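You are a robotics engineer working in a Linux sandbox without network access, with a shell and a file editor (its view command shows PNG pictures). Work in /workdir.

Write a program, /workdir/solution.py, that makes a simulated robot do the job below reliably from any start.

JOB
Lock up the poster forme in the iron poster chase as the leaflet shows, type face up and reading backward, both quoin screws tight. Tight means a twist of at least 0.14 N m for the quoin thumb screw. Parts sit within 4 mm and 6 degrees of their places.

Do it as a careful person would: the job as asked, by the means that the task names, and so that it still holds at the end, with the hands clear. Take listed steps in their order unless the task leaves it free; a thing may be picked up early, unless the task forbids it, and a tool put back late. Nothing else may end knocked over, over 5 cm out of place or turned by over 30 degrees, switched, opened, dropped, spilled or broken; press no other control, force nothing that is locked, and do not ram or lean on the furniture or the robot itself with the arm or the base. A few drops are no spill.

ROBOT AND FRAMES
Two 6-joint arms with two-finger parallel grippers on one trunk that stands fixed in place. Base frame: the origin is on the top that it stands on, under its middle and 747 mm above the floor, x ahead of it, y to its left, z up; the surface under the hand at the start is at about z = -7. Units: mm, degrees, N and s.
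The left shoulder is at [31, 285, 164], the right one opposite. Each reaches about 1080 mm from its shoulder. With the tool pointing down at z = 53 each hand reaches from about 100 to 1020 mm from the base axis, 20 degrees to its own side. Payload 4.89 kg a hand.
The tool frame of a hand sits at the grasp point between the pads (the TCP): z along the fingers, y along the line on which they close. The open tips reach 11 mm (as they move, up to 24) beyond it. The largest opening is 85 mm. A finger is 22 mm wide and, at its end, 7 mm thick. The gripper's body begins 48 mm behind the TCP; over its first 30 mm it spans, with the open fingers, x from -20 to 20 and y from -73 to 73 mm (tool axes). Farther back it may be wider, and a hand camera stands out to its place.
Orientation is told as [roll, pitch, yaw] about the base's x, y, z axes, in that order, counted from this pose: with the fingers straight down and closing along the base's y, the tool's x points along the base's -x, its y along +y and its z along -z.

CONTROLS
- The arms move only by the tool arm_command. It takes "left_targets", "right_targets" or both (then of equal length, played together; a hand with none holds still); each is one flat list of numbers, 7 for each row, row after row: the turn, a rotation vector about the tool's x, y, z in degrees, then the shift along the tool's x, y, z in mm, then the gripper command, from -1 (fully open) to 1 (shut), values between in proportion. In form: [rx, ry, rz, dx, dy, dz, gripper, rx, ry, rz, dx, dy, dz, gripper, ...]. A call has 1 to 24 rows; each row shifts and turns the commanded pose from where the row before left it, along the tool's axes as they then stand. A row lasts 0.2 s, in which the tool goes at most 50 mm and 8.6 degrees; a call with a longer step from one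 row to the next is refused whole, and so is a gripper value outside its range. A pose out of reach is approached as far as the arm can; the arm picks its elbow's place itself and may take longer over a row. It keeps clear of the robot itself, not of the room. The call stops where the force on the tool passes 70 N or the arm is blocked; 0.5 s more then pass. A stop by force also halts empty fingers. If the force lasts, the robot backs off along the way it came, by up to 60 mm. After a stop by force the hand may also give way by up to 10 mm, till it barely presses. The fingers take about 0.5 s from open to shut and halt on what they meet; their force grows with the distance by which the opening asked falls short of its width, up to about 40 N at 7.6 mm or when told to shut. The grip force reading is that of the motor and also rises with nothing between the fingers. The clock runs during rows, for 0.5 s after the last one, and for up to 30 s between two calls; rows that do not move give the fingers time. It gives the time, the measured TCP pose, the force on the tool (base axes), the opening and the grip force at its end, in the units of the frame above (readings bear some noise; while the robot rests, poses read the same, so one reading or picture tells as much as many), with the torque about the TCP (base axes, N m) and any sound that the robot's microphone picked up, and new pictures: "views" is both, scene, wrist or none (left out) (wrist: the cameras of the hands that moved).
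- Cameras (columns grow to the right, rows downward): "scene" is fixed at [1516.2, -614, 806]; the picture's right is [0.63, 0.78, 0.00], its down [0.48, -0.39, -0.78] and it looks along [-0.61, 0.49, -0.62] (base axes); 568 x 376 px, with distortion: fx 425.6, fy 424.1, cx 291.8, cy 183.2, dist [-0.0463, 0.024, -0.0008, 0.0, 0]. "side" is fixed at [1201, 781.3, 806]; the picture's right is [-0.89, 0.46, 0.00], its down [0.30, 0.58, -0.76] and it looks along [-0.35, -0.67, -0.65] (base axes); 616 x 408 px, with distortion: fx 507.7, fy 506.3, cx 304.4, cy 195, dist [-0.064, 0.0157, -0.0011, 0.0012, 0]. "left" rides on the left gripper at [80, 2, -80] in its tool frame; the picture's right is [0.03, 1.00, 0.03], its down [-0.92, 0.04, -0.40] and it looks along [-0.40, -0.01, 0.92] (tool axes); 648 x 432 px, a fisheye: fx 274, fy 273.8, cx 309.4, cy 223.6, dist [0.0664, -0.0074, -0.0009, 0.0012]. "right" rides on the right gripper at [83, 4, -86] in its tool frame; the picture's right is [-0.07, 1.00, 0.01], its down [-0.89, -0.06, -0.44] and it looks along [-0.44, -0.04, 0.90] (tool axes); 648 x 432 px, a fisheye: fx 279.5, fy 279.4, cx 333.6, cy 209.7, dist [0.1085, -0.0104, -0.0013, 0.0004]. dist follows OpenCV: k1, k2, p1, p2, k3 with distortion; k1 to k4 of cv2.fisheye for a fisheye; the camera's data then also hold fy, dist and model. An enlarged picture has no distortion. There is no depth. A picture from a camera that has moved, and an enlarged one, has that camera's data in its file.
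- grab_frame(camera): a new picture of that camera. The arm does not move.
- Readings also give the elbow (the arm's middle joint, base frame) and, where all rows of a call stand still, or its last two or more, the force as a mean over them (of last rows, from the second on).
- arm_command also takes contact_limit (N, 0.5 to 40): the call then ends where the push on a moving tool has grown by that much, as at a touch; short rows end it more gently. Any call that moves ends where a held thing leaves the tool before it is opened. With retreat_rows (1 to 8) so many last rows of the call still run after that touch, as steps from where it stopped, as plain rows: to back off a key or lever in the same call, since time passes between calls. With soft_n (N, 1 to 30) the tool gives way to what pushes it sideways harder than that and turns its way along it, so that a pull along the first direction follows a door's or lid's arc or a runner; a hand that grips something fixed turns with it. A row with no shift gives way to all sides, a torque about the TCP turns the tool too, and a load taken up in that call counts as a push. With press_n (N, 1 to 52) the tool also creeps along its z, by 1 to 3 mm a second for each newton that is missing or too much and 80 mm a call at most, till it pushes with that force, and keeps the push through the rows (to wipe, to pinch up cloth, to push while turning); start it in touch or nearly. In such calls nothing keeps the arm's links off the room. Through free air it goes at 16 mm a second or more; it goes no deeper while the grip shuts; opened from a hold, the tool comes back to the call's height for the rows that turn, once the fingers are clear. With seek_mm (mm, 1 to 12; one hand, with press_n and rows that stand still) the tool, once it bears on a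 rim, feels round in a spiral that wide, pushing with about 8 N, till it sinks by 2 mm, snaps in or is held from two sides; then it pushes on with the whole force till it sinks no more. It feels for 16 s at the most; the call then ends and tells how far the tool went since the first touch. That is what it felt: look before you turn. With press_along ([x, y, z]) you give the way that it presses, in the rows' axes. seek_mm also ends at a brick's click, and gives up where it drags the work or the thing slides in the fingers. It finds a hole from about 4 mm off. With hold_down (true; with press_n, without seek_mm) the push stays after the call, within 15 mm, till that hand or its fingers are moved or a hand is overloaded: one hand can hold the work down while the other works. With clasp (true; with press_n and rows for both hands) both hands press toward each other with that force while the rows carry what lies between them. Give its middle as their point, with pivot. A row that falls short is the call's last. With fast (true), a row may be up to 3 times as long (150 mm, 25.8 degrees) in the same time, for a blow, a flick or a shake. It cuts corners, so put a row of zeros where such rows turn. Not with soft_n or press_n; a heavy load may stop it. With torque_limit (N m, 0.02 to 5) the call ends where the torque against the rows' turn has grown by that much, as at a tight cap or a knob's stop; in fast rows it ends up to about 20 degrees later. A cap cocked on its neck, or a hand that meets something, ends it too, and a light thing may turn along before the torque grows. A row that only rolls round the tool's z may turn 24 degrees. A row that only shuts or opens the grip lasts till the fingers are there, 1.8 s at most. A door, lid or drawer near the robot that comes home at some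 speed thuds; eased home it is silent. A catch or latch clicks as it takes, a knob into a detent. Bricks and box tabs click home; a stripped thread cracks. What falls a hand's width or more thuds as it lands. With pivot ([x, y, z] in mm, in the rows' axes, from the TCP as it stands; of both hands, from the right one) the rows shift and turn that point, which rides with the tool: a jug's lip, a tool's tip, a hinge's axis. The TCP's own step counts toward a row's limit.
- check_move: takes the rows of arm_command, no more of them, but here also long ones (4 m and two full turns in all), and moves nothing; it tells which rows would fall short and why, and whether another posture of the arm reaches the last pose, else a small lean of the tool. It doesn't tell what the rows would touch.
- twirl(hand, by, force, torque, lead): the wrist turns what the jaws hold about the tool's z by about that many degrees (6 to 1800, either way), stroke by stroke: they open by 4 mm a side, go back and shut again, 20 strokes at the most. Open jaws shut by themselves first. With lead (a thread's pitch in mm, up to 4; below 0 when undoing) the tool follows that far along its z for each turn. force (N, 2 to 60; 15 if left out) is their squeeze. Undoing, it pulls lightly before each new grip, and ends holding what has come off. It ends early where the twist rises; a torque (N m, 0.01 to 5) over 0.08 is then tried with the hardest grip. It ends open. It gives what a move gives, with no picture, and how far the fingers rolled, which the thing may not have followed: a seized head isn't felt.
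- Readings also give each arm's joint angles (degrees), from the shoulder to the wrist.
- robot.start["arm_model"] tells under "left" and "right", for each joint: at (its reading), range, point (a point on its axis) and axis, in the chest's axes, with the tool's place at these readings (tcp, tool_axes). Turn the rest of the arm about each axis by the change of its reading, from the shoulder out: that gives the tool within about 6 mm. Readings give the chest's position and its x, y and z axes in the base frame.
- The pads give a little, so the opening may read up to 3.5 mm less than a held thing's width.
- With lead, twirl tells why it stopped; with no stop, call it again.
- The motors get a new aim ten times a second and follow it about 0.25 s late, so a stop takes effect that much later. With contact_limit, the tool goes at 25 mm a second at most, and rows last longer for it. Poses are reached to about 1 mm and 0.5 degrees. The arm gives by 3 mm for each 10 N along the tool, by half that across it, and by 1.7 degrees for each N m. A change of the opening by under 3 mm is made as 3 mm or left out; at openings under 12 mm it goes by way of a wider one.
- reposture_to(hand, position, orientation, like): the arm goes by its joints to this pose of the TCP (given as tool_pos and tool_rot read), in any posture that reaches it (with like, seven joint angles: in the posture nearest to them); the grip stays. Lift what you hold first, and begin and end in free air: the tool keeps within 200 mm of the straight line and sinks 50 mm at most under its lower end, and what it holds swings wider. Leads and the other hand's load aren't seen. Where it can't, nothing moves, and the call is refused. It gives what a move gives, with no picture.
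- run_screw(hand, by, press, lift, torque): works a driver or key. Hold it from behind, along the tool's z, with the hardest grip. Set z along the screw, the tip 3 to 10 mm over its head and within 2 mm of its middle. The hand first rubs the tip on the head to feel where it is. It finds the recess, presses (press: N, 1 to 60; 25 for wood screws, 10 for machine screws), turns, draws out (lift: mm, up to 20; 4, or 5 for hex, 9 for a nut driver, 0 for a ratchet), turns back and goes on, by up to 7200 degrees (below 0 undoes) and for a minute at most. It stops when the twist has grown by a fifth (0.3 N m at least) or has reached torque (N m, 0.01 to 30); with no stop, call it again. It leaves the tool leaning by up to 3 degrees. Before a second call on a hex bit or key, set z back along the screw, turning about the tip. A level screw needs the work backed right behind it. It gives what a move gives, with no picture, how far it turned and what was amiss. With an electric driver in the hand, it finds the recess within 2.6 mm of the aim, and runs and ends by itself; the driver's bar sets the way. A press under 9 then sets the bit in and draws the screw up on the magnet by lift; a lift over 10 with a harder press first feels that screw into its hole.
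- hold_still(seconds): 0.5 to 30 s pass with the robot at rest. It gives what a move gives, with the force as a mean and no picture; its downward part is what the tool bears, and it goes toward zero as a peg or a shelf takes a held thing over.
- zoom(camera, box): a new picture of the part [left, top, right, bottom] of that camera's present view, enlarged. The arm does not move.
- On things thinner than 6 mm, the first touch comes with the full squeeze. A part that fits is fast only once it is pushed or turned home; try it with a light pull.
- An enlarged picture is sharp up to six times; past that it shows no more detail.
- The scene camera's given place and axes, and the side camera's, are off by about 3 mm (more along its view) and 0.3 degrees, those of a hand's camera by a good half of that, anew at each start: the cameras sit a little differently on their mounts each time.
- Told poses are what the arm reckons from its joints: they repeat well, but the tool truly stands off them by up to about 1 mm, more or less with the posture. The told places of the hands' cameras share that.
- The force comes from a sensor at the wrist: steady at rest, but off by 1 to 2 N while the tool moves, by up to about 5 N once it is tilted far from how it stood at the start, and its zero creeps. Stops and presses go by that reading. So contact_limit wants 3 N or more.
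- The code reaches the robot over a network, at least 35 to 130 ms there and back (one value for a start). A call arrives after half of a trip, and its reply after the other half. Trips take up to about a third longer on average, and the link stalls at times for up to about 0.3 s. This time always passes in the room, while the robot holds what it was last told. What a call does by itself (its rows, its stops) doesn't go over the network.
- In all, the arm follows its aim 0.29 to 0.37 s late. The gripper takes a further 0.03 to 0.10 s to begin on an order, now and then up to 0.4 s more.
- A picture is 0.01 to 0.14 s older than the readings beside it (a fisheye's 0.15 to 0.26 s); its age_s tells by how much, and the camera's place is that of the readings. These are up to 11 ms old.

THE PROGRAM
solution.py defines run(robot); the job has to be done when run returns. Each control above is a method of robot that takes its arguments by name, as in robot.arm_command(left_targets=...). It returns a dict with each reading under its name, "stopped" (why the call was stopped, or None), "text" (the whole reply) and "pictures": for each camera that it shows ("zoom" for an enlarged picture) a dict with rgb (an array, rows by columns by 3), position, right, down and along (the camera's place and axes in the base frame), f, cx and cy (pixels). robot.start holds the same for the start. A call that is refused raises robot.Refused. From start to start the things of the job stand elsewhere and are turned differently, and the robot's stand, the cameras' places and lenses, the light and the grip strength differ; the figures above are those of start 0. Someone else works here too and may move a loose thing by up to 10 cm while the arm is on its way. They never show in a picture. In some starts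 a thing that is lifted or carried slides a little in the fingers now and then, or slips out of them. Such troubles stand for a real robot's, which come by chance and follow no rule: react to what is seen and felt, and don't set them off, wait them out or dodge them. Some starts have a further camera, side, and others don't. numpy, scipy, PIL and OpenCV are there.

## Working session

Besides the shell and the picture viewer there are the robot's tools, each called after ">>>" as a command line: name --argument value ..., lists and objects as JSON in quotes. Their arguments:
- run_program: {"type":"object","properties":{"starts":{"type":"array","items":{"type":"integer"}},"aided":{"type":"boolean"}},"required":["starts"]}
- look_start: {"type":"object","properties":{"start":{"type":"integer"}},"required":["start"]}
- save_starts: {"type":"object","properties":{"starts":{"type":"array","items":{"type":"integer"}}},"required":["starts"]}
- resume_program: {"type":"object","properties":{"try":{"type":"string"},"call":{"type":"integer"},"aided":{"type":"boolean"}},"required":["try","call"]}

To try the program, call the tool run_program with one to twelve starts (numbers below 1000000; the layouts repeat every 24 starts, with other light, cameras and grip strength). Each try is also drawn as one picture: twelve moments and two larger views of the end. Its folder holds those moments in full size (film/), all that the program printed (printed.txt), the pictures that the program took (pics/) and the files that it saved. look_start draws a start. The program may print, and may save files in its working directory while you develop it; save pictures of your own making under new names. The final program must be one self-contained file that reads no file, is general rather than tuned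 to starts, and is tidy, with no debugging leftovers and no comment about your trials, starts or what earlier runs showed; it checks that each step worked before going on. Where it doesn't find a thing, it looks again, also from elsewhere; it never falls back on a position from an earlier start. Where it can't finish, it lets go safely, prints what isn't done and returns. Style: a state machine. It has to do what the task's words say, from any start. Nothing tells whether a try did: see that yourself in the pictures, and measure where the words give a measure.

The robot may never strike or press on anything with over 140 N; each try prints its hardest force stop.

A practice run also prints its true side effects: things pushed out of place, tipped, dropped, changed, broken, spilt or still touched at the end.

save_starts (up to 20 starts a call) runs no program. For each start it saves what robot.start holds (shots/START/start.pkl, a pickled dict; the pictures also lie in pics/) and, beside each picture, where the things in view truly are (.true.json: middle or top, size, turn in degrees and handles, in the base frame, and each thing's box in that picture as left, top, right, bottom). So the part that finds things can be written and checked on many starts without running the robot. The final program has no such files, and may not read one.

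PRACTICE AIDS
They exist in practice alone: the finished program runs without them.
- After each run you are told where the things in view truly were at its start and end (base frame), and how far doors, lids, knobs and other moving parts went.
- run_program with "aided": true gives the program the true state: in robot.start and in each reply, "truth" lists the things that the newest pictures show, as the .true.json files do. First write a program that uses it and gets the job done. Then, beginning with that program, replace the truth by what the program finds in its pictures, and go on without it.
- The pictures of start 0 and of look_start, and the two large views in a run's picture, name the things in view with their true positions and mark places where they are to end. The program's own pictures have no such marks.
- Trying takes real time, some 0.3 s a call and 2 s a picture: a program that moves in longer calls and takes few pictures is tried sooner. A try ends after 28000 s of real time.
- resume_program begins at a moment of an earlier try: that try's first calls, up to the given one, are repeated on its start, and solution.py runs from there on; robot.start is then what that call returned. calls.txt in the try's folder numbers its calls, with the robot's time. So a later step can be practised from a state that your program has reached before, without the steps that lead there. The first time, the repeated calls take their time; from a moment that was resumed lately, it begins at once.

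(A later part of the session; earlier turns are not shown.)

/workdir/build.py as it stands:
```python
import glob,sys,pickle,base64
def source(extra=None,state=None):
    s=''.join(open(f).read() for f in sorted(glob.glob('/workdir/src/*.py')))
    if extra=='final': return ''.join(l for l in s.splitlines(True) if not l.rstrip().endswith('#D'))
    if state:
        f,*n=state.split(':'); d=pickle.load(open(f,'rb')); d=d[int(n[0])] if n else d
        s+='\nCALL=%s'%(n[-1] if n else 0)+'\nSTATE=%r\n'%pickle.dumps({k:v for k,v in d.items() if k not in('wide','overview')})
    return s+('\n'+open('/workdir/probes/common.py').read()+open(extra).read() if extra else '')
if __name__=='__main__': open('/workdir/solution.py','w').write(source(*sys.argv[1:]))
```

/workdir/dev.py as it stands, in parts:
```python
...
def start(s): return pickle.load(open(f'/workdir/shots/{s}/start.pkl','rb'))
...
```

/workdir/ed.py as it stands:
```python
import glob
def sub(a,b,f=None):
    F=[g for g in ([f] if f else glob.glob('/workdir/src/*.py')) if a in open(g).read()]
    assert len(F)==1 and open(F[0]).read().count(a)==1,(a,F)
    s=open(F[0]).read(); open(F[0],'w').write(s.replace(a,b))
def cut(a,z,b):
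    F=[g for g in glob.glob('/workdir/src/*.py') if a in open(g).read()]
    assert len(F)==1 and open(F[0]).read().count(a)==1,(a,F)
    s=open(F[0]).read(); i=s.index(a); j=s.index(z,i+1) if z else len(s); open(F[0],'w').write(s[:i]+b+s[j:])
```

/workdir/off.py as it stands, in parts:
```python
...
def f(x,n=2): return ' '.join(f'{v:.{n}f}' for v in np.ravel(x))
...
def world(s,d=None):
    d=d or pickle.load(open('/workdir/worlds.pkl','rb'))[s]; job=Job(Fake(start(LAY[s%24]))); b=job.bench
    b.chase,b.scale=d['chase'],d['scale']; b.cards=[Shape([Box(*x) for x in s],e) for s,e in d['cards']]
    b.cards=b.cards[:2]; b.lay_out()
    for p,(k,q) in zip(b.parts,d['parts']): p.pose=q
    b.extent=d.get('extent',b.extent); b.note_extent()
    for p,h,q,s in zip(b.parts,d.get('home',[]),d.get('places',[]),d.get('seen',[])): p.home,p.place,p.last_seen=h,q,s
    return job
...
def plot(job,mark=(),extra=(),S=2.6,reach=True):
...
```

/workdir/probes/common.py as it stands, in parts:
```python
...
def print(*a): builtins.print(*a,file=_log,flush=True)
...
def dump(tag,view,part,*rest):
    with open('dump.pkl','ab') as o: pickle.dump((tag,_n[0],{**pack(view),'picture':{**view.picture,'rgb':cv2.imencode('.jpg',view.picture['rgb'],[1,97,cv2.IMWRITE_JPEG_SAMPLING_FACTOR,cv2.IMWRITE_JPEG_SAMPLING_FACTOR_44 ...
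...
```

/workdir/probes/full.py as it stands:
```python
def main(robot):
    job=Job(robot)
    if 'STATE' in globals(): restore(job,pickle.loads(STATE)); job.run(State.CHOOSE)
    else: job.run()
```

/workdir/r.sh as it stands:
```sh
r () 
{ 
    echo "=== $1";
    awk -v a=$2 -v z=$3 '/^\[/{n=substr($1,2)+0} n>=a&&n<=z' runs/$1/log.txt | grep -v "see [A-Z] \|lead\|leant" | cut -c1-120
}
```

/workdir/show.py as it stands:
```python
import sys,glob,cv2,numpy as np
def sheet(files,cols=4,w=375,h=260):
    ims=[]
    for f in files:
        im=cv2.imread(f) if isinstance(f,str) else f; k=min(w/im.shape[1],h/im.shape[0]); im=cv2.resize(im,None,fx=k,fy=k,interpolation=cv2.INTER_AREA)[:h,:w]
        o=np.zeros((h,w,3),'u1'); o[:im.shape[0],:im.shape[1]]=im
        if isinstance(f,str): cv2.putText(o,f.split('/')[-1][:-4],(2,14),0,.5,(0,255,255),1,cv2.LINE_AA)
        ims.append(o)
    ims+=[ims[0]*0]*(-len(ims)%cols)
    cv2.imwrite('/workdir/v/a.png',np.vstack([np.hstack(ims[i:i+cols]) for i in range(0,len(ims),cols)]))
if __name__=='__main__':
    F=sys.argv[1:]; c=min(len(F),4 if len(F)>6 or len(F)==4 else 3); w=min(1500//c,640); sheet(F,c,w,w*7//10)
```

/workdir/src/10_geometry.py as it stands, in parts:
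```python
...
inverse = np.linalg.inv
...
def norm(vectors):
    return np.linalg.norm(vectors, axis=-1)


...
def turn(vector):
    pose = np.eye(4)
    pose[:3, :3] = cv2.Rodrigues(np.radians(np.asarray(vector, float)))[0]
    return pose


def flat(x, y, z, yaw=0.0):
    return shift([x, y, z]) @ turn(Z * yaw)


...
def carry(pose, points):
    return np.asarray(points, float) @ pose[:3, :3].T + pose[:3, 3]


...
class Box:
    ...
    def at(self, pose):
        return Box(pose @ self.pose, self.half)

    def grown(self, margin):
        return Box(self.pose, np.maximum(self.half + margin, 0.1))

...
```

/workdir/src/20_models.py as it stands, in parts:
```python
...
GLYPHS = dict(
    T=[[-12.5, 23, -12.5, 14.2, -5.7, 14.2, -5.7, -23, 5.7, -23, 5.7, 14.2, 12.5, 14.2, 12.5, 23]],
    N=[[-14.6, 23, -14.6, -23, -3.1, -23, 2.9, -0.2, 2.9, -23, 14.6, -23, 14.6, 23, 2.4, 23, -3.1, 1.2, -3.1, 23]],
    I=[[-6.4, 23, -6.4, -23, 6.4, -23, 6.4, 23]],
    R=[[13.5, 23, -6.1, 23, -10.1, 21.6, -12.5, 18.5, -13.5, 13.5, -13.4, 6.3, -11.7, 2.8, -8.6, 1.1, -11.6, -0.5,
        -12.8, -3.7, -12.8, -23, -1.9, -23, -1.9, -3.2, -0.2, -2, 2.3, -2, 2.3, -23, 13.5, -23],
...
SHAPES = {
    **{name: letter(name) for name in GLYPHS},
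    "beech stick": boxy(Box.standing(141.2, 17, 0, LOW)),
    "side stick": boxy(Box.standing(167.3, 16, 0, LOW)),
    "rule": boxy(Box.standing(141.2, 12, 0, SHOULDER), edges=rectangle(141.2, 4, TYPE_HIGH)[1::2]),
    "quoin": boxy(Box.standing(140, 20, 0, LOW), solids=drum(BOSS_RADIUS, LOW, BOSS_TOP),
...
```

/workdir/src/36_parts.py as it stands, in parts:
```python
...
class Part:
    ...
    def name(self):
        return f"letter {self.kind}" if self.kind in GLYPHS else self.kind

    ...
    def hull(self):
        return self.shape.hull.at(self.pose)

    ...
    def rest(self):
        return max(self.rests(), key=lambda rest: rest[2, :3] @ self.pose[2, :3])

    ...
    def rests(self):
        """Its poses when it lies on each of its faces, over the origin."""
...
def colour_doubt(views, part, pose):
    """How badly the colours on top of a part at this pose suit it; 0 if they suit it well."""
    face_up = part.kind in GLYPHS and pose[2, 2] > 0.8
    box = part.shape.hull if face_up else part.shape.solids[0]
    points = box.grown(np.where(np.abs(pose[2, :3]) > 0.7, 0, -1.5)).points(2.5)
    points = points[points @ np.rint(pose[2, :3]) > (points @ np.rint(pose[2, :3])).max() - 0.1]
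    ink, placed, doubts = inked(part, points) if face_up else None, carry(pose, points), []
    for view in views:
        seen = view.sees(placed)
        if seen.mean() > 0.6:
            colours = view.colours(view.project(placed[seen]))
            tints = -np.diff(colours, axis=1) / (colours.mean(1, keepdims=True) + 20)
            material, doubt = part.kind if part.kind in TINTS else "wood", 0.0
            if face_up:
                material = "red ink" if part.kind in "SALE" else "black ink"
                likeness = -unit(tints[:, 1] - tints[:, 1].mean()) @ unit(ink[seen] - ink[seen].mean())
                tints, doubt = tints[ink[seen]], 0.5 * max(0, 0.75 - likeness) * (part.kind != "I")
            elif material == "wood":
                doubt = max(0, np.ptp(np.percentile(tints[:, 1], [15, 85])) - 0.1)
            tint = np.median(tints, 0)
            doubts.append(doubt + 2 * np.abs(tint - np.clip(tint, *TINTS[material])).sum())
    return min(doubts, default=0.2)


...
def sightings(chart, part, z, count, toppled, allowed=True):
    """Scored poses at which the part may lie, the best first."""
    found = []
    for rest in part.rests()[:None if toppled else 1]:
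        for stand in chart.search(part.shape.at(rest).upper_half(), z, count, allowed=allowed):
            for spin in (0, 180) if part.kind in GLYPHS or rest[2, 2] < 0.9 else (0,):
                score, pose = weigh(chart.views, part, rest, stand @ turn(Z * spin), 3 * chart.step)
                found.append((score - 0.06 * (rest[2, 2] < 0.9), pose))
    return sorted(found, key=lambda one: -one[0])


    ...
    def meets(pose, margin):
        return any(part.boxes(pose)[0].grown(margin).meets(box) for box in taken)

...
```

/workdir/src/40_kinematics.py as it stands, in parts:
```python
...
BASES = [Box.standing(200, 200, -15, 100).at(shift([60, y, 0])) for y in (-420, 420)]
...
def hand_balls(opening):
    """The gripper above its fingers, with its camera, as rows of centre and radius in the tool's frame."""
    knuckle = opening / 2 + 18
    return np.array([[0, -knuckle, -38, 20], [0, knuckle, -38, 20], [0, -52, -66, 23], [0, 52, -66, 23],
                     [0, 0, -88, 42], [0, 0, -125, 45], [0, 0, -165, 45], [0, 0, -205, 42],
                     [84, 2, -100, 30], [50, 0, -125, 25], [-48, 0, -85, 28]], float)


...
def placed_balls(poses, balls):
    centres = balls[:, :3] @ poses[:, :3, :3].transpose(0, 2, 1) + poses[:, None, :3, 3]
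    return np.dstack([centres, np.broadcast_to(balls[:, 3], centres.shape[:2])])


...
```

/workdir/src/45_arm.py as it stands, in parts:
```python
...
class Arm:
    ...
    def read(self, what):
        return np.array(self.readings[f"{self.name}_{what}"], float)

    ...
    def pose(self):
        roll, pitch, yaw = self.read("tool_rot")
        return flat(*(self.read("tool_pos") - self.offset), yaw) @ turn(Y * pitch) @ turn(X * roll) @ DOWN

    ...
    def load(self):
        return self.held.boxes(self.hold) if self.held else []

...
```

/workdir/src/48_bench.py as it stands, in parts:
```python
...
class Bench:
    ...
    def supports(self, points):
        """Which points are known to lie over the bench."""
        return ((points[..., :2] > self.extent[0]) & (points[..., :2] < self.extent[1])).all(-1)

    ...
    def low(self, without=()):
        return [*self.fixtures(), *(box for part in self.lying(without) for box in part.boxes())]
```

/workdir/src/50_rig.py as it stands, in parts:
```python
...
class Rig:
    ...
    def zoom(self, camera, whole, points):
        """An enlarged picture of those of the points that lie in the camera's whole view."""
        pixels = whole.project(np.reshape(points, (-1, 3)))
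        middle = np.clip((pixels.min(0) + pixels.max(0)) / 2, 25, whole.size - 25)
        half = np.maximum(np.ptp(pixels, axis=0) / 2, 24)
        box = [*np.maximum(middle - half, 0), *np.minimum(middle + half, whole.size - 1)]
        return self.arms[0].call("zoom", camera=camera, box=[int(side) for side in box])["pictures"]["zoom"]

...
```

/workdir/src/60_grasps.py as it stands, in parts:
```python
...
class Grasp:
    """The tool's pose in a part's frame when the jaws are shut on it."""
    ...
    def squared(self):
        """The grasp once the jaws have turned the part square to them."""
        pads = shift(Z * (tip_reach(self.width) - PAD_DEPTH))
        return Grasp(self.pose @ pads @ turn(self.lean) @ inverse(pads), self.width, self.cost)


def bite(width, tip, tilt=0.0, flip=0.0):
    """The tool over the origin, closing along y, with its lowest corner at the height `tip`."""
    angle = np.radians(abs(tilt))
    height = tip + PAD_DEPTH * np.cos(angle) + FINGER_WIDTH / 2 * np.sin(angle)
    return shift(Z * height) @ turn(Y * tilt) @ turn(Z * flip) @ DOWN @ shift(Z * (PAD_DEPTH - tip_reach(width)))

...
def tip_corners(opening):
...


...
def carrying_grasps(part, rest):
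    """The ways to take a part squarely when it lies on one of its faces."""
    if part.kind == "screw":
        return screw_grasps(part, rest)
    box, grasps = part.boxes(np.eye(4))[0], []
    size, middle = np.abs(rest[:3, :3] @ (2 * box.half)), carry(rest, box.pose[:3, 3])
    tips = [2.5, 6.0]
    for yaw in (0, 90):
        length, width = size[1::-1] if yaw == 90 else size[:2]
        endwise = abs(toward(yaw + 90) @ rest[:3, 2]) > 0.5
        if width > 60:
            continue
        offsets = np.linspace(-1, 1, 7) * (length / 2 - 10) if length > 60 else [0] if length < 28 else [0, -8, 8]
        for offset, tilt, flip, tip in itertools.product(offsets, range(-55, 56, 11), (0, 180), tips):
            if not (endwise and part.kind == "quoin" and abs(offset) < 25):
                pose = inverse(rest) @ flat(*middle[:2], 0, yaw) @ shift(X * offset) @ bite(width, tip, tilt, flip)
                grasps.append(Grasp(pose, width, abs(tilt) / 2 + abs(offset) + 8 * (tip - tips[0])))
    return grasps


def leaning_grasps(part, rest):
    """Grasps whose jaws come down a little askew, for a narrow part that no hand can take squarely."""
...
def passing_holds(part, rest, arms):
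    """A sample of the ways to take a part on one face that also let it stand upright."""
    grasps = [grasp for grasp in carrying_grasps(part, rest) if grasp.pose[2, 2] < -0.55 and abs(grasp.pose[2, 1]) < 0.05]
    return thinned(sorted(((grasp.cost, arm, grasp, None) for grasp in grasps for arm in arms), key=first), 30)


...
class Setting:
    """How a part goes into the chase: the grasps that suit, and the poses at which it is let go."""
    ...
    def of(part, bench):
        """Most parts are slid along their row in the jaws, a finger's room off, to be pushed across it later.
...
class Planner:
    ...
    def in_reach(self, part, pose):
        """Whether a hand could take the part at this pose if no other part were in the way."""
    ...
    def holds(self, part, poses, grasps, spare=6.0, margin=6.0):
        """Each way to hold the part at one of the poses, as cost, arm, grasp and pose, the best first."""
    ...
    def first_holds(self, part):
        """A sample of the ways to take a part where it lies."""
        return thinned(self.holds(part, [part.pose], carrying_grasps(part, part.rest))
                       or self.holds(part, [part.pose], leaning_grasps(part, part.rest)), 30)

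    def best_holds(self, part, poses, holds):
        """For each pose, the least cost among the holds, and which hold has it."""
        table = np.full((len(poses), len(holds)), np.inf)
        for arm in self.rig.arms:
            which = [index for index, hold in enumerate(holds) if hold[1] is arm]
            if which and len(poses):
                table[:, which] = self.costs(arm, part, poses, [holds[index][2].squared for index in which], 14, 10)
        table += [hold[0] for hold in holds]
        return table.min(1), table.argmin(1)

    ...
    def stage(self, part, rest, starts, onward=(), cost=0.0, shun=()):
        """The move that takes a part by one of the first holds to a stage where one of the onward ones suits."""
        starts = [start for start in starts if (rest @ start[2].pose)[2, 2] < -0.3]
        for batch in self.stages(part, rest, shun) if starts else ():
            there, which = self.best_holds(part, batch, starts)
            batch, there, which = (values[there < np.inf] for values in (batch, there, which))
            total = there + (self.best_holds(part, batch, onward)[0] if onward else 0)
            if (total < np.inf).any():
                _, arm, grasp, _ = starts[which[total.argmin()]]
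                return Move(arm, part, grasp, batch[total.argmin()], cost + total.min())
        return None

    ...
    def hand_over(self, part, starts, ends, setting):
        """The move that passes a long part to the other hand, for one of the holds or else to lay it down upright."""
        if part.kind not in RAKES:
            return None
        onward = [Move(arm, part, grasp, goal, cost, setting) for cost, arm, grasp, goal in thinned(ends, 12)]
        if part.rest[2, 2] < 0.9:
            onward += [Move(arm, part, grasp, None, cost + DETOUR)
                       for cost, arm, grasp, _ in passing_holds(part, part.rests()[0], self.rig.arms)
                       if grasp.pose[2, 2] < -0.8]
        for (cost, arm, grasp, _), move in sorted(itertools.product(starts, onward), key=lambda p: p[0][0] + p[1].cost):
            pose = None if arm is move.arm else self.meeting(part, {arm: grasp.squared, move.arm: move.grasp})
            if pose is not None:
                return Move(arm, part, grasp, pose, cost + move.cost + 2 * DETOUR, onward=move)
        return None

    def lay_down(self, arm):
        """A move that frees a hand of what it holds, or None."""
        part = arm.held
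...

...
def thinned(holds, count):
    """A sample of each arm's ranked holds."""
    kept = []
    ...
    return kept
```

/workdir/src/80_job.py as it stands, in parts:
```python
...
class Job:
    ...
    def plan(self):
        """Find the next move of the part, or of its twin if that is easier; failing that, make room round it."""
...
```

```bash
cd /workdir && grep -v "hold\|lowered\|  grip\|RECOVER\|lead" runs/032_start120/log.txt | cut -c1-110 | head -120
```

```text
[862] SEARCH E t 1543.9
  perches 0.29 0.31 0.32 0.48 0.50 0.55
  perches 0.52 0.53 0.61 0.66 0.67 0.67
  see A 0.87 moved 0.2 -0.7 -0.0 at -136.3 -45.1
  perches 0.68 0.88 0.88 0.88 0.88 0.88
  found 802 152 11 154 0.00
[874] PLAN rule t 1590.5
  L right 103 39 stage
  see L 0.68 moved -0.8 0.4 -0.0 at -37.9 -26.9
[893] PLAN rule t 1641.2
  quoin left 152 53 stage
  see quoin 0.73 moved -0.2 -0.9 -0.1 at 87.8 119.2
[912] PLAN rule t 1672.1
  screw right 4 0 stage
  see screw 0.88 moved 0.3 0.1 0.0 at 9.7 57.5
[933] PLAN rule t 1707.2
  rule left 677 59 stage
  see rule 0.81 moved -0.2 0.6 -0.0 at 229.1 -111.9
  slid 0.3 -16.7 5.5 F 0.3 0.3 -0.9
  see rule 0.76 moved -1.7 -1.4 1.7 at -0.9 -14.9
[979] PUSH rule t 1787.4
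  pushed True open 50 18.0 18.3 F 2.1 0.3 -0.1
  see rule 0.73 moved 0.3 1.0 -1.4 at 0.1 -0.4
[988] RAKE E t 1803.7
  side stick right -86 0 rake
  see side stick 0.90 moved 0.1 -0.4 -0.0 at -181.8 373.4
[998] RAKE None t 1848.0
  see S 0.82 moved -0.3 -0.5 -180.0 at -71.6 -159.1
  swept S right side stick 84 128 err -0.4 1.1 0.6 to 956 -179 -0
[1012] SEARCH S t 1878.7
  see A 0.70 moved -0.5 0.9 0.0 at -135.3 -44.7
  see screw 0.85 moved 0.3 0.3 0.0 at -162.3 48.9
  found 1000 -163 17 39 -1.00
[1019] RAKE None t 1890.0
  see S 0.73 moved -0.6 -0.2 -0.1 at -173.3 -180.5
  swept S right side stick 104 144 err 0.7 2.0 -0.6 to 905 -260 45
[1032] SEARCH S t 1917.0
  see L 0.75 moved -0.3 -0.3 -0.0 at -140.0 58.0
  see A 0.69 moved 0.2 0.3 -0.0 at -135.0 -44.9
  found 904 -258 17 -135 -1.00
[1038] RAKE None t 1928.7
[1047] RAKE E t 1953.3
[1047] PLAN E t 1953.3
  E left 1549 0 stage
  see E 0.14 moved -6.0 -3.3 0.0 at 267.5 -11.6
Setback: the letter E is not where it was.
[1052] SEARCH E t 1987.6
  see beech stick 0.91 moved -0.1 0.5 0.2 at 242.3 136.6
  see quoin 0.87 moved 0.0 1.8 0.1 at 176.5 -80.4
  see quoin 0.91 moved 0.1 0.3 -0.1 at 24.3 -194.6
  perches 0.41 0.46 0.46 0.46 0.47 0.51
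  see beech stick 0.74 moved 0.1 -0.3 -0.0 at 242.0 136.6
  see quoin 0.90 moved -0.0 -0.3 0.1 at 24.3 -194.3
  see quoin 0.91 moved -0.7 -0.2 -0.1 at 176.3 -79.7
  see A 0.83 moved 0.3 -0.9 0.0 at -136.0 -45.1
  perches 0.47 0.52 0.52 0.52 0.53 0.55
  see screw 0.78 moved 0.0 -0.2 -0.0 at 311.8 -37.9
  see block 0.53 moved 0.0 -0.3 0.1 at 
  see L 0.86 moved 1.0 0.3 0.0 at -139.8 57.0
  see S 0.82 moved 0.5 -0.0 0.1 at -258.2 -76.3
  see side stick 0.88 moved -0.3 -0.4 -0.2 at -155.9 347.9
  found 962 -253 19 66 0.00
[1088] RAKE E t 2125.7
  side stick right -287 0 rake
  see side stick 0.91 moved 0.5 0.0 0.1 at -156.4 347.9
[1098] RAKE None t 2155.1
  see E 0.01 moved 0.6 1.5 0.0 at -148.1 -134.6
Setback: the letter E is not where it was.
[1116] SEARCH E t 2182.9
  see A 0.72 moved -0.6 0.6 -0.0 at -135.3 -44.6
  see S 0.81 moved -0.7 -0.3 0.0 at -258.4 -75.6
  see side stick 0.90 moved 0.0 -0.2 0.2 at -130.6 348.5
  see screw 0.69 moved -0.1 0.1 0.0 at -162.2 49.0
  perches 0.29 0.33 0.33 0.33 0.39 0.44
  see A 0.72 moved -0.0 -0.0 -0.0 at -135.4 -44.6
  see S 0.81 moved 0.0 0.0 -179.8 at -258.4 -75.6
  see quoin 0.86 moved 0.4 0.9 -0.1 at 177.2 -80.1
  see L 0.85 moved 0.2 -0.1 -0.0 at -139.9 56.8
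  see S 0.84 moved 0.9 0.2 0.0 at -258.3 -76.5
  see A 0.89 moved 0.5 -0.4 -0.0 at -135.9 -45.1
  perches 0.43 0.44 0.44 0.48 0.57 0.59
  see quoin 0.92 moved -0.3 -1.0 0.1 at 176.2 -79.8
  see beech stick 0.94 moved -0.2 0.0 -0.1 at 242.0 136.7
  see quoin 0.88 moved 0.1 0.3 -0.1 at 24.2 -194.6
  see screw 0.79 moved 0.3 0.2 -0.0 at 312.0 -38.2
  see block 0.55 moved 0.2 0.1 -0.2 at 
  found 763 435 11 79 0.00
[1157] PLAN E t 2342.4
  E left 1571 0 stage
  see E 0.24 moved -2.7 -3.0 -0.0 at 553.4 -5.9
Setback: the letter E is not where it was.
[1161] SEARCH E t 2352.7
  see screw 0.80 moved -0.3 -0.2 0.0 at 311.8 -37.9
  see block 0.58 moved 1.0 -0.4 0.0 at 
  perches 0.47 0.48 0.48 0.48 0.49 0.51
  see screw 0.77 moved 1.1 -0.3 -0.0 at 311.4 -38.9
  see block 0.64 moved -0.9 0.3 -0.2 at 
  see beech stick 0.94 moved -0.0 0.0 -0.0 at 242.0 136.8
  see quoin 0.90 moved -0.1 -0.0 0.0 at 24.3 -194.5
  see quoin 0.91 moved -0.1 -0.3 -0.0 at 175.9 -79.7
  see A 0.82 moved -0.0 -0.0 0.0 at -135.9 -45.0
  perches 0.47 0.50 0.52 0.54 0.56 0.58
  see L 0.86 moved -0.1 -0.1 0.0 at -139.9 57.0
  see S 0.83 moved -0.1 -0.1 -180.0 at -258.3 -76.4
Setback: the letter E was not found.
[1203] SEARCH E t 2506.2
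  see screw 0.72 moved -1.0 0.4 0.0 at 311.9 -37.9
  see block 0.59 moved 0.1 -0.9 0.4 at 
  perches 0.61 0.63 0.63 0.63 0.63 0.64
  see screw 0.81 moved 0.1 -0.1 -0.0 at 311.7 -38.1
  see block 0.63 moved 1.1 -0.6 0.3 at 
  see beech stick 0.74 moved 0.5 -0.3 0.0 at 241.7 136.3
  see quoin 0.90 moved 0.5 -0.5 0.1 at 23.8 -194.0
  see quoin 0.85 moved 0.1 0.3 -0.0 at 176.2 -79.8
  see A 0.87 moved 0.1 0.0 -0.0 at -135.8 -45.1
  perches 0.46 0.47 0.56 0.60 0.61 0.61
  see L 0.79 moved 0.4 -0.6 0.0 at -140.6 56.7
  see screw 0.81 moved 1.1 -0.1 0.0 at -162.4 48.0
  see A 0.68 moved -0.5 0.5 0.0 at -135.3 -44.6
  see S 0.79 moved -0.7 0.0 -179.9 at -258.3 -75.7
```

```bash
cd /workdir && export OMP_NUM_THREADS=1 OPENBLAS_NUM_THREADS=1; source r.sh; r 032_start120 874 935 | head -30; python - <<'E'
from off import *
import show
S=pickle.load(open('runs/032_start120/S.pkl','rb'))
for n in (874,1047):
    print(n,' | '.join(f'{k} {f(T[:3,3],0)} {T[2,2]:.1f}' for k,T in S[n]['parts'][7:11]))
F=sorted(glob.glob('runs/032_start120/pics/*zoom.png'),key=lambda s:int(s.split('/')[-1].split('_')[0])); print([s.split('/')[-1] for s in F[:8]])
show.sheet(F[:8],4,380,380)
E
```

```text
=== 032_start120
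[874] PLAN rule t 1590.5
  L right 103 39 stage
  grip 51.7 51.6 76.9 err 0.8 0.8 0.5 F 0.8 -1.6 0.7 lean 0
  hold 2.2 -0.4 -3.3 r -0.2 0.1 -0.3 0.84 0.75 0.75
  hold -0.4 -0.2 0.1 r -0.4 0.0 -0.2 0.76 0.68 0.68
  lowered 4.2 off 4.2 -0.7 0.7 F -0.9 -0.7 0.4
[893] PLAN rule t 1641.2
  quoin left 152 53 stage
  see quoin 0.73 moved -0.2 -0.9 -0.1 at 87.8 119.2
  grip 20.7 20.8 80.7 err -0.8 -0.1 0.0 F -0.1 -0.8 2.8 lean 0
  hold -0.8 -0.5 0.8 r 0.0 -0.8 -0.1 0.89 0.82 0.83 0.62 0.40
  hold 0.0 -0.3 0.6 r 0.2 -0.2 0.0 0.85 0.80 0.76 0.54 0.43
  lowered 1.2 off -0.6 0.2 1.2 F 0.5 0.7 -1.5
[912] PLAN rule t 1672.1
  screw right 4 0 stage
  see screw 0.88 moved 0.3 0.1 0.0 at 9.7 57.5
  grip 25.6 25.6 75.8 err 0.2 -0.4 0.1 F -0.2 -0.3 0.8 lean 0
  hold -0.4 -0.5 -0.3 r -0.0 -0.0 -0.0 0.98 0.90 0.90
  hold 0.1 -0.3 0.7 r 0.0 0.0 -0.0 0.94 0.86 0.86
  lowered -0.3 off 0.2 0.5 -0.3 F -0.1 -0.7 0.1
[933] PLAN rule t 1707.2
  rule left 677 59 stage
  see rule 0.81 moved -0.2 0.6 -0.0 at 229.1 -111.9
  grip 24.1 24.0 79.7 err -0.0 -0.2 0.6 F 0.1 -1.2 2.9 lean 0
  hold 0.1 0.0 0.3 r 0.4 -0.2 0.1 0.90 0.83 0.83 0.80 0.71
  hold 0.2 -0.1 -0.2 r 0.2 -3.0 0.0 0.79 0.87 0.86 0.73 0.71
  grip 12.4 12.4 81.5 err 0.7 0.5 -0.2 F -2.8 -0.3 -0.4 lean 0
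  hold -0.4 0.6 0.8 r 0.5 0.4 -0.2 0.94 0.84 0.85
  hold 0.4 -0.2 -0.2 r 0.4 0.3 0.2 0.93 0.85 0.85
874 E 802 152 11 0.0 | L 841 -120 22 0.0 | A 865 -179 13 0.0 | S 967 -64 17 -1.0
1047 E 802 152 11 0.0 | L 766 -230 10 0.0 | A 864 -178 13 0.0 | S 904 -258 17 -1.0
['917_zoom.png', '924_zoom.png', '927_zoom.png', '930_zoom.png', '933_zoom.png', '937_zoom.png', '945_zoom.png', '948_zoom.png']
```

View /workdir/v/a.png

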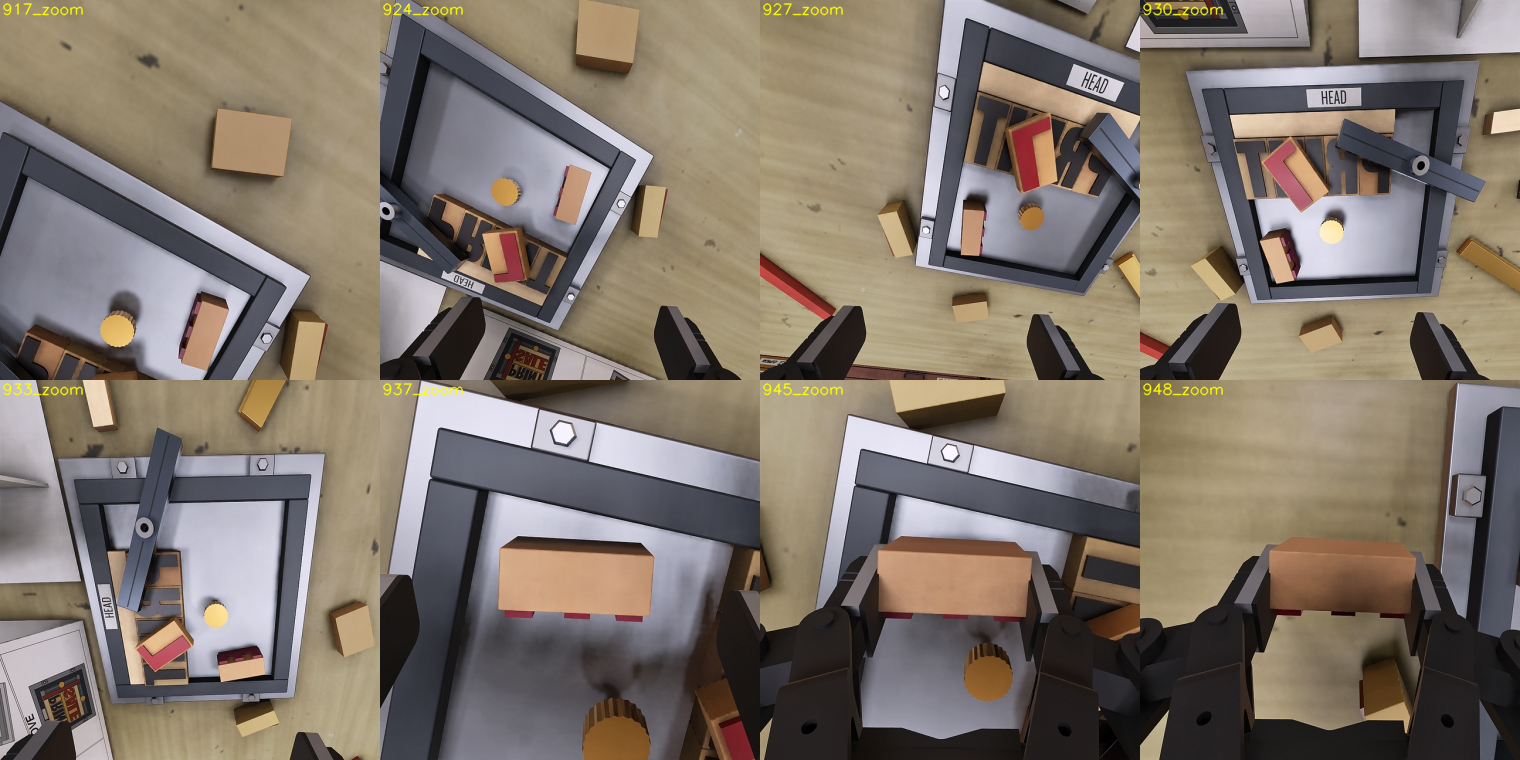

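```bash
cd /workdir && ls shots | wc -l; python - <<'E'
import glob,json,collections
for d in sorted(glob.glob('shots/*'),key=lambda s:int(s.split('/')[1])):
    T={}
    for f in glob.glob(d+'/pics/*.true.json'):
        J=json.load(open(f)); J=J if isinstance(J,list) else J.get('things',J)
        for t in J:
            c=t.get('centre') or t.get('middle')
            if c and any(k in t['name'] for k in('letter','stick','rule','quoin')): T[t['name'],round(c[0]),round(c[1])]=t
    odd=[(k[0][-12:],[round(x) for x in t['size']]) for k,t in T.items() if ('letter' in k[0] and not 21<t['size'][2]<25.5) or ('rule' in k[0] and t['size'][2]<20) or ('screw' in k[0] and t['size'][2]<24.5)]
    if odd: print(d,odd)
print(t)
E
```

```text
30
{'name': 'quoin thumb screw', 'centre': [674.0, 131.0, 11.0], 'size': [25.0, 25.0, 26.0], 'yaw': -165.0, 'tilt': 0, 'foot_top_z': [-2.0, 25.0]}
```

```bash
cd /workdir && python - <<'E'
import glob,json,collections
for d in sorted(glob.glob('shots/*'),key=lambda s:int(s.split('/')[1])):
    T={}
    for f in glob.glob(d+'/pics/*.true.json'):
        J=json.load(open(f)); J=J if isinstance(J,list) else J.get('things',J)
        for t in J:
            c=t.get('centre') or t.get('middle')
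            if c and any(k in t['name'] for k in('letter','stick','rule','quoin')): T[t['name'],round(c[0]),round(c[1])]=t
    odd=[(k[0][-12:],t['tilt']) for k,t in T.items() if t.get('tilt',0)>5]
    if odd: print(d,odd)
E
grep -h -B8 "found" runs/02[5679]_*/log.txt | awk '/SEARCH/{s=$3} /found/{ if ($NF<0.9) print s,$0}' | sort | uniq -c | head -20
```

```text
      1 E   found 922 -113 20 91 0.00
      1 I   found 932 -224 3 39 0.00
      1 rule   found 862 172 -1 -116 0.00
      1 screw   found 672 219 10 14 0.00
      1 screw   found 722 137 27 -34 -1.00
      1 screw   found 781 350 6 -12 0.00
      1 screw   found 847 168 10 139 0.00
      1 screw   found 863 174 13 -167 0.00
      1 screw   found 875 -209 6 87 0.00
      1 screw   found 881 107 13 173 0.00
      1 screw   found 892 69 13 146 0.00
      1 screw   found 893 -98 6 39 0.00
      1 screw   found 930 222 19 49 -1.00
      1 screw   found 946 -54 6 39 0.00
      1 screw   found 965 224 19 92 -1.00
```

```bash
cd /workdir && export OMP_NUM_THREADS=1 OPENBLAS_NUM_THREADS=1; cat > e.py <<'E'
from ed import *
cut('''    face_up = part.kind in GLYPHS and''','''    ink, placed, doubts''','''    up = Part(part.kind, part.shape, pose).upward
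    face_up = part.kind in GLYPHS and up[2] > 0
    box = part.shape.hull if face_up else part.shape.solids[0]
    points = box.grown(np.where(up, 0, -1.5)).points(2.5)
    points = points[points @ up > (points @ up).max() - 0.1]
''')
sub("    up = Part(part.kind, part.shape, pose).upward\n","    up = max((X, -X, Y, -Y, Z, -Z), key=lambda axis: axis @ pose[2, :3])\n")
sub("found.append((score - 0.06 * (rest[2, 2] < 0.9), pose))","""found.append((score - (0.06 if part.kind == "screw" else 0.14) * (rest[2, 2] < 0.9), pose))""")
E
python e.py; python - <<'E'
import pickle
S=pickle.load(open('runs/031_start120/S.pkl','rb')); K=pickle.load(open('v/known.pkl','rb')); d=S[858]
for j in (7,10): d['parts'][j]=(d['parts'][j][0],K[j])
pickle.dump({858:d},open('v/S.pkl','wb'))
E
python build.py probes/full.py v/S.pkl:858
```

```text
(no output)
```

>>> resume_program --try "031_start120" --call 858

```text
start 120: the program ran to its end; ended at 3439 s after 1103 calls; force stops 0; side effects: none; picture: runs/033_start120/film.png
truly, at the start (base frame, mm): poster letter p middle [978.0, 9.0, 5.0], turned -169.0 degrees; poster letter r middle [1035.0, -88.0, 5.0], turned -88.0 degrees; poster letter i middle [1070.0, -278.0, 5.0], turned -137.0 degrees; poster letter n middle [797.0, -385.0, 5.0], turned 136.0 degrees; poster letter t middle [814.0, -306.0, 5.0], turned -156.0 degrees; poster letter s middle [717.0, -246.0, 5.0], turned -169.0 degrees; poster letter a middle [882.0, -384.0, 5.0], turned 33.0 degrees; poster letter l middle [749.0, -311.0, 5.0], turned -66.0 degrees; poster letter e middle [889.0, -196.0, 5.0], turned 155.0 degrees; beech furniture stick middle [864.0, 286.0, 2.0], turned 176.0 degrees; beech furniture stick middle [680.0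, 167.0, 2.0], turned -79.0 degrees; brass rule middle [911.0, 153.0, 5.0], turned -2.0 degrees; red side stick middle [782.0, 174.0, 2.0], turned -79.0 degrees; steel quoin middle [731.0, 226.0, 6.0], turned -74.0 degrees; steel quoin middle [788.0, -524.0, 6.0], turned -110.0 degrees; quoin thumb screw middle [654.0, 497.0, 7.0], turned 153.0 degrees
truly, at the end (base frame, mm): poster letter p middle [737.0, -14.0, 18.0], turned 96.0 degrees; poster letter r middle [740.0, -45.0, 18.0], turned 96.0 degrees; poster letter i middle [743.0, -70.0, 18.0], turned 96.0 degrees; poster letter n middle [746.0, -95.0, 18.0], turned 96.0 degrees; poster letter t middle [749.0, -127.0, 18.0], turned 96.0 degrees; poster letter s middle [924.0, -309.0, 5.0], turned 165.0 degrees; poster letter a middle [870.0, -188.0, 14.0], turned -60.0 degrees; poster letter l middle [843.0, -353.0, 5.0], turned -9.0 degrees; poster letter e middle [700.0, -237.0, 11.0], turned 156.0 degrees; beech furniture stick middle [708.0, -73.0, 14.0], turned -84.0 degrees; beech furniture stick middle [680.0, 167.0, 2.0], turned -79.0 degrees; brass rule middle [775.0, -66.0, 18.0], turned 96.0 degrees; red side stick middle [970.0, -314.0, 2.0], turned 66.0 degrees; steel quoin middle [731.0, 226.0, 6.0], turned -74.0 degrees; steel quoin middle [889.0, -297.0, 6.0], turned -99.0 degrees; quoin thumb screw middle [830.0, -225.0, 7.0], turned 164.0 degrees
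Not done: the letter E is not in its place {7: 18}
```

```bash
cd /workdir && export OMP_NUM_THREADS=1 OPENBLAS_NUM_THREADS=1; grep "stage\| in$\|rake$\|Setback\|found\|swept" runs/033_start120/log.txt | cut -c1-60 | tr '\n' ';' | sed 's/  */ /g'; python - <<'E'
from off import *
S=pickle.load(open('runs/033_start120/S.pkl','rb')); o=None
for n in S:
    T=S[n]['parts'][7][1]
    if T is not None and (o is None or norm((T-o)[:3,3])>8): print(n,f(T[:3,3],0),'up',f(T[2,:3],0),'face',f(T[:3,2],1)); o=T
job=world(120,S[max(S)]); cv2.imwrite('v/a.png',plot(job,[job.bench.parts[7]],S=2))
E
```

```text
 found 751 -85 30 -51 1.00; E right 62 11 stage; L right 8 0 stage; quoin right 112 53 stage; screw right 3 0 stage; rule left 678 43 stage; quoin right 600 0 rake;Setback: something is in the way beside the letter S.; side stick right -110 0 rake;Setback: the letter S is not where it was.; found 967 -64 17 29 -1.00; side stick right -90 0 rake; swept S right side stick 83 128 err 0.7 -0.2 -1.0 to 953 -; found 961 -180 17 180 -1.00; swept S right side stick 31 144 err -0.8 -1.2 0.5 to 925 -; found 924 -309 17 165 -1.00; E right 1556 0 stage; E right 1558 6 stage; E right 1559 6 stage; L right 6 0 stage; E right 1559 6 stage; E right 1559 6 stage; E right 1559 6 stage; E right 1559 6 stage; E right 1559 6 stage; E right 1559 6 stage; E right 1559 6 stage; E right 1559 6 stage; E right 1559 6 stage; E right 1559 6 stage; E right 1559 6 stage; E right 1559 6 stage; E right 1559 6 stage; E right 1559 6 stage; E right 1559 6 stage; E right 1559 6 stage; E right 1559 6 stage; E right 1559 6 stage; E right 1559 6 stage; E right 1559 6 stage; E right 1559 6 stage; E right 1559 6 stage; E right 1559 6 stage; E right 1559 6 stage; E right 1559 6 stage; E right 1559 6 stage; E right 1559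 6 stage; E right 1559 6 stage; E right 1559 6 stage; E right 1559 6 stage; E right 1559 6 stage; E right 1559 6 stage; E right 1559 6 stage; E right 1559 6 stage; E right 1559 6 stage; E right 1559 6 stage; E right 1557 6 stage;862 840 -120 24 up 1 0 0 face -0.3 1.0 0.0
888 766 -229 11 up 1 0 0 face 1.0 0.1 0.0
1154 719 -225 11 up 1 0 0 face 0.6 -0.8 0.0
1172 691 -230 11 up 1 0 0 face 0.8 -0.6 0.0
1939 692 -259 11 up 1 0 0 face 0.9 -0.4 0.0
1957 689 -232 11 up 1 0 0 face 0.9 -0.4 0.0
```

View /workdir/v/a.png

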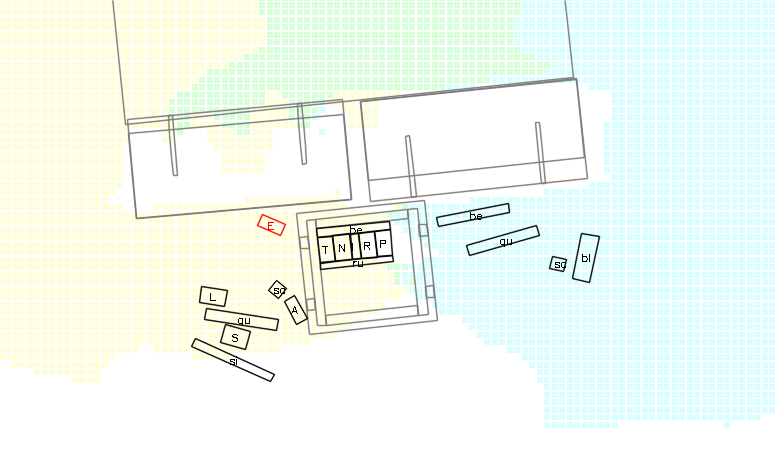

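```bash
cd /workdir && export OMP_NUM_THREADS=1 OPENBLAS_NUM_THREADS=1; cat > e.py <<'E'
from ed import *
sub("if length > 60 else [0] if length < 28 else [0, -8, 8]","if length > 60 else np.array([0, -1, 1]) * min(length / 3.5, 8)")
sub('''    grasps = [grasp for grasp in carrying_grasps(part, rest) if grasp.pose[2, 2] < -0.55 and abs(grasp.pose[2, 1]) < 0.05]
''','''    grasps = [grasp for grasp in carrying_grasps(part, rest) if grasp.suits(rest) and grasp.suits(part.rests()[0])]
''')
sub('''        return Grasp(self.pose @ pads @ turn(self.lean) @ inverse(pads), self.width, self.cost)
''','''        return Grasp(self.pose @ pads @ turn(self.lean) @ inverse(pads), self.width, self.cost)

    def suits(self, rest):
        """Whether the gripper stays clear of the ground when the part rests so."""
        tool = rest @ self.squared.pose
        balls = placed_balls(tool[None], hand_balls(self.width))[0]
        return (balls[:, 2] - balls[:, 3]).min() > 10 and carry(tool, tip_corners(self.width))[:, 2].min() > 1.5
''')
sub("starts = [start for start in starts if (rest @ start[2].pose)[2, 2] < -0.3]","starts = thinned([start for start in starts if start[2].suits(rest)], 30)")
sub('''
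                       for cost, arm, grasp, _ in passing_holds(part, part.rests()[0], self.rig.arms)
                       if grasp.pose[2, 2] < -0.8]''','''
                       for cost, arm, grasp, _ in passing_holds(part, part.rests()[0], self.rig.arms)]''')
cut('''        """A sample of the ways to take a part where it lies."""''','''    def best_holds''','''        """The ways to take a part where it lies."""
        return (self.holds(part, [part.pose], carrying_grasps(part, part.rest))
                or self.holds(part, [part.pose], leaning_grasps(part, part.rest)))

''')
sub("        for (cost, arm, grasp, _), move in sorted(itertools.product(starts, onward), key=lambda p: p[0][0] + p[1].cost):\n","""        pairs = itertools.product(thinned(starts, 30), onward)
        for (cost, arm, grasp, _), move in sorted(pairs, key=lambda pair: pair[0][0] + pair[1].cost):
""")
E
python e.py; cat > t_top.py <<'E'
from off import *
import off
from multiprocessing import Pool
cv2.setNumThreads(1)
def one(s):
    job=world(s%24); b=job.bench; rng=np.random.default_rng(s); P=job.planner; out=[]; t0=time.time()
    i=int(rng.choice([1,2,3,3,4,5,6,7,8,9,10,13,14,15,16])); b.step=i; p=b.parts[i]
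    for q in b.parts[:i]: q.pose=q.place
    R=p.rests(); k=int(rng.integers(1,len(R)))
    for _ in range(300):
        T=flat(*carry(b.chase,[rng.uniform(-400,400),rng.uniform(-200,100),0])[:2],b.top,rng.uniform(0,360))@R[k]
        if b.supports(T[:3,3]) and not any(p.shape.hull.grown(2).at(T).meets(x) for x in b.low([p])+BASES) and P.in_reach(p,T): break
    p.pose=T; job.part=p
    for _ in range(7):
        try: job.plan()
        except Setback as e: out.append(str(e)); break
        m=job.move
        if m.onward: out.append('H'); m=m.onward
        if m.goal is None:
            a=m.arm; a.held,a.hold,a.gripped=p,inverse(m.grasp.pose),m.grasp.width; m=P.lay_down(a); a.held=None
        if m.setting: out.append('in'); break
        m.part.pose=m.goal; out.append(m.arm.name[0]+(str(np.argmax([r[2,:3]@p.pose[2,:3] for r in R])) if m.part is p else '*'))
    return f'{s}:{p.kind[:2]}{k} {",".join(out)} {time.time()-t0:.0f}s'+('' if out[-1]=='in' else ' FAIL\n')
with Pool(2) as P:
    for r in P.imap(one,[int(a) for a in sys.argv[1:]] or range(72)): print(r,end='; ',flush=True)
E
timeout 570 python t_top.py
```

```text
0:qu1 H,in 2s; 1:E3 l2,l0,in 3s; 2:qu1 H,in 16s; 3:qu1 H,in 2s; 4:S5 r0,in 1s; 5:S5 l1,l0,in 3s; 6:ru1 H,in 2s; 7:sc2 l1,r0,in 3s; 8:S2 l0,in 1s; 9:ru1 H,in 2s; 10:qu1 l0,in 33s; 11:I1 r0,in 1s; 12:A2 l2,l0,in 3s; 13:sc3 no hand can take the screw 1s FAIL
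; 14:I5 l5,r0,in 2s; 15:sc3 no hand can take the screw 1s FAIL
; 16:L3 r4,r0,in 3s; 17:qu1 l0,in 6s; 18:sc2 l1,l0,in 3s; 19:L3 l4,l0,in 4s; 20:sc1 in 1s; 21:R4 r0,in 1s; 22:qu1 in 2s; 23:T4 r1,r0,in 3s; 24:P2 r2,r0,in 4s; 25:E1 r0,in 1s; 26:qu1 H,in 28s; 27:T4 r2,r0,in 2s; 28:A5 l2,l0,l0,l0,l0,l0,l0 33s FAIL
; 29:sc1 r1,in 2s; 30:N2 r2,r0,in 2s; 31:L5 r0,in 1s; 32:sc1 r0,in 2s; 33:sc2 in 1s; 34:T1 l1,r0,in 3s; 35:N2 r2,r0,in 3s; 36:P1 l1,l0,in 3s; 37:I4 r0,in 1s; 38:I3 r4,r0,in 3s; 39:sc2 r2,in 2s; 40:L4 r0,in 1s; 41:A5 r1,l0,in 3s; 42:N4 r2,r0,in 2s; 43:E4 r0,in 1s; 44:S1 r1,r0,in 3s; 45:sc2 in 2s; 46:E5 r2,r0,in 2s; 47:N4 l4,r0,in 3s; 48:N2 r2,r0,in 3s; 49:T2 r2,r0,in 2s; 50:qu1 H,in 2s; 51:P5 r0,in 1s; 52:sc2 in 1s; 53:qu1 l0,in 23s; 54:R2 r2,r0,in 3s; 55:sc3 no hand can take the screw 1s FAIL
; 56:P4 r4,r0,in 3s; 57:T4 r0,in 1s; 58:E2 l2,l0,in 3s; 59:qu1 in 2s; 60:I2 r2,r0,in 3s; 61:ru1 H,l0,l0,in 4s; 62:ru1 H,l0,l0,in 5s; 63:ru1 H,in 2s; 64:E5 r0,in 1s; 65:I1 r1,r0,in 3s; 66:sc3 no hand can take the screw 1s FAIL
; 67:qu1 in 4s; 68:E3 r4,r0,in 2s; 69:T3 l*,l*,l*,no hand can take the letter T 5s FAIL
; 70:A2 l2,l0,in 2s; 71:sc1 r0,in 2s; 
```

```bash
cd /workdir && export OMP_NUM_THREADS=1 OPENBLAS_NUM_THREADS=1; python - <<'E'
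from off import *
p=Part('screw',SHAPES['screw']); R=p.rests()
for a in range(4):
    G=carrying_grasps(p,R[a]); print(a,len(G),[sum(g.suits(r) for g in G) for r in R])
s=open('t_top.py').read().split('    for _ in range(7)')[0]+'    return job,p\n'; exec(s)
ims=[]
for k in (28,69):
    job,p=one(k); ims.append(plot(job,[p])); st=Setting.of(p,job.bench); print({h[1].name for h in job.planner.holds(p,st.poses,st.grasps,3.5)},len(job.planner.first_holds(p)))
cv2.imwrite('v/a.png',np.hstack(ims))
E
```

```text
0 312 [np.int64(240), np.int64(31), np.int64(5), np.int64(0)]
1 72 [np.int64(33), np.int64(59), np.int64(31), np.int64(0)]
2 78 [np.int64(15), np.int64(39), np.int64(60), np.int64(0)]
3 312 [np.int64(0), np.int64(0), np.int64(5), np.int64(240)]
{'right'} 24
{'right'} 33
```

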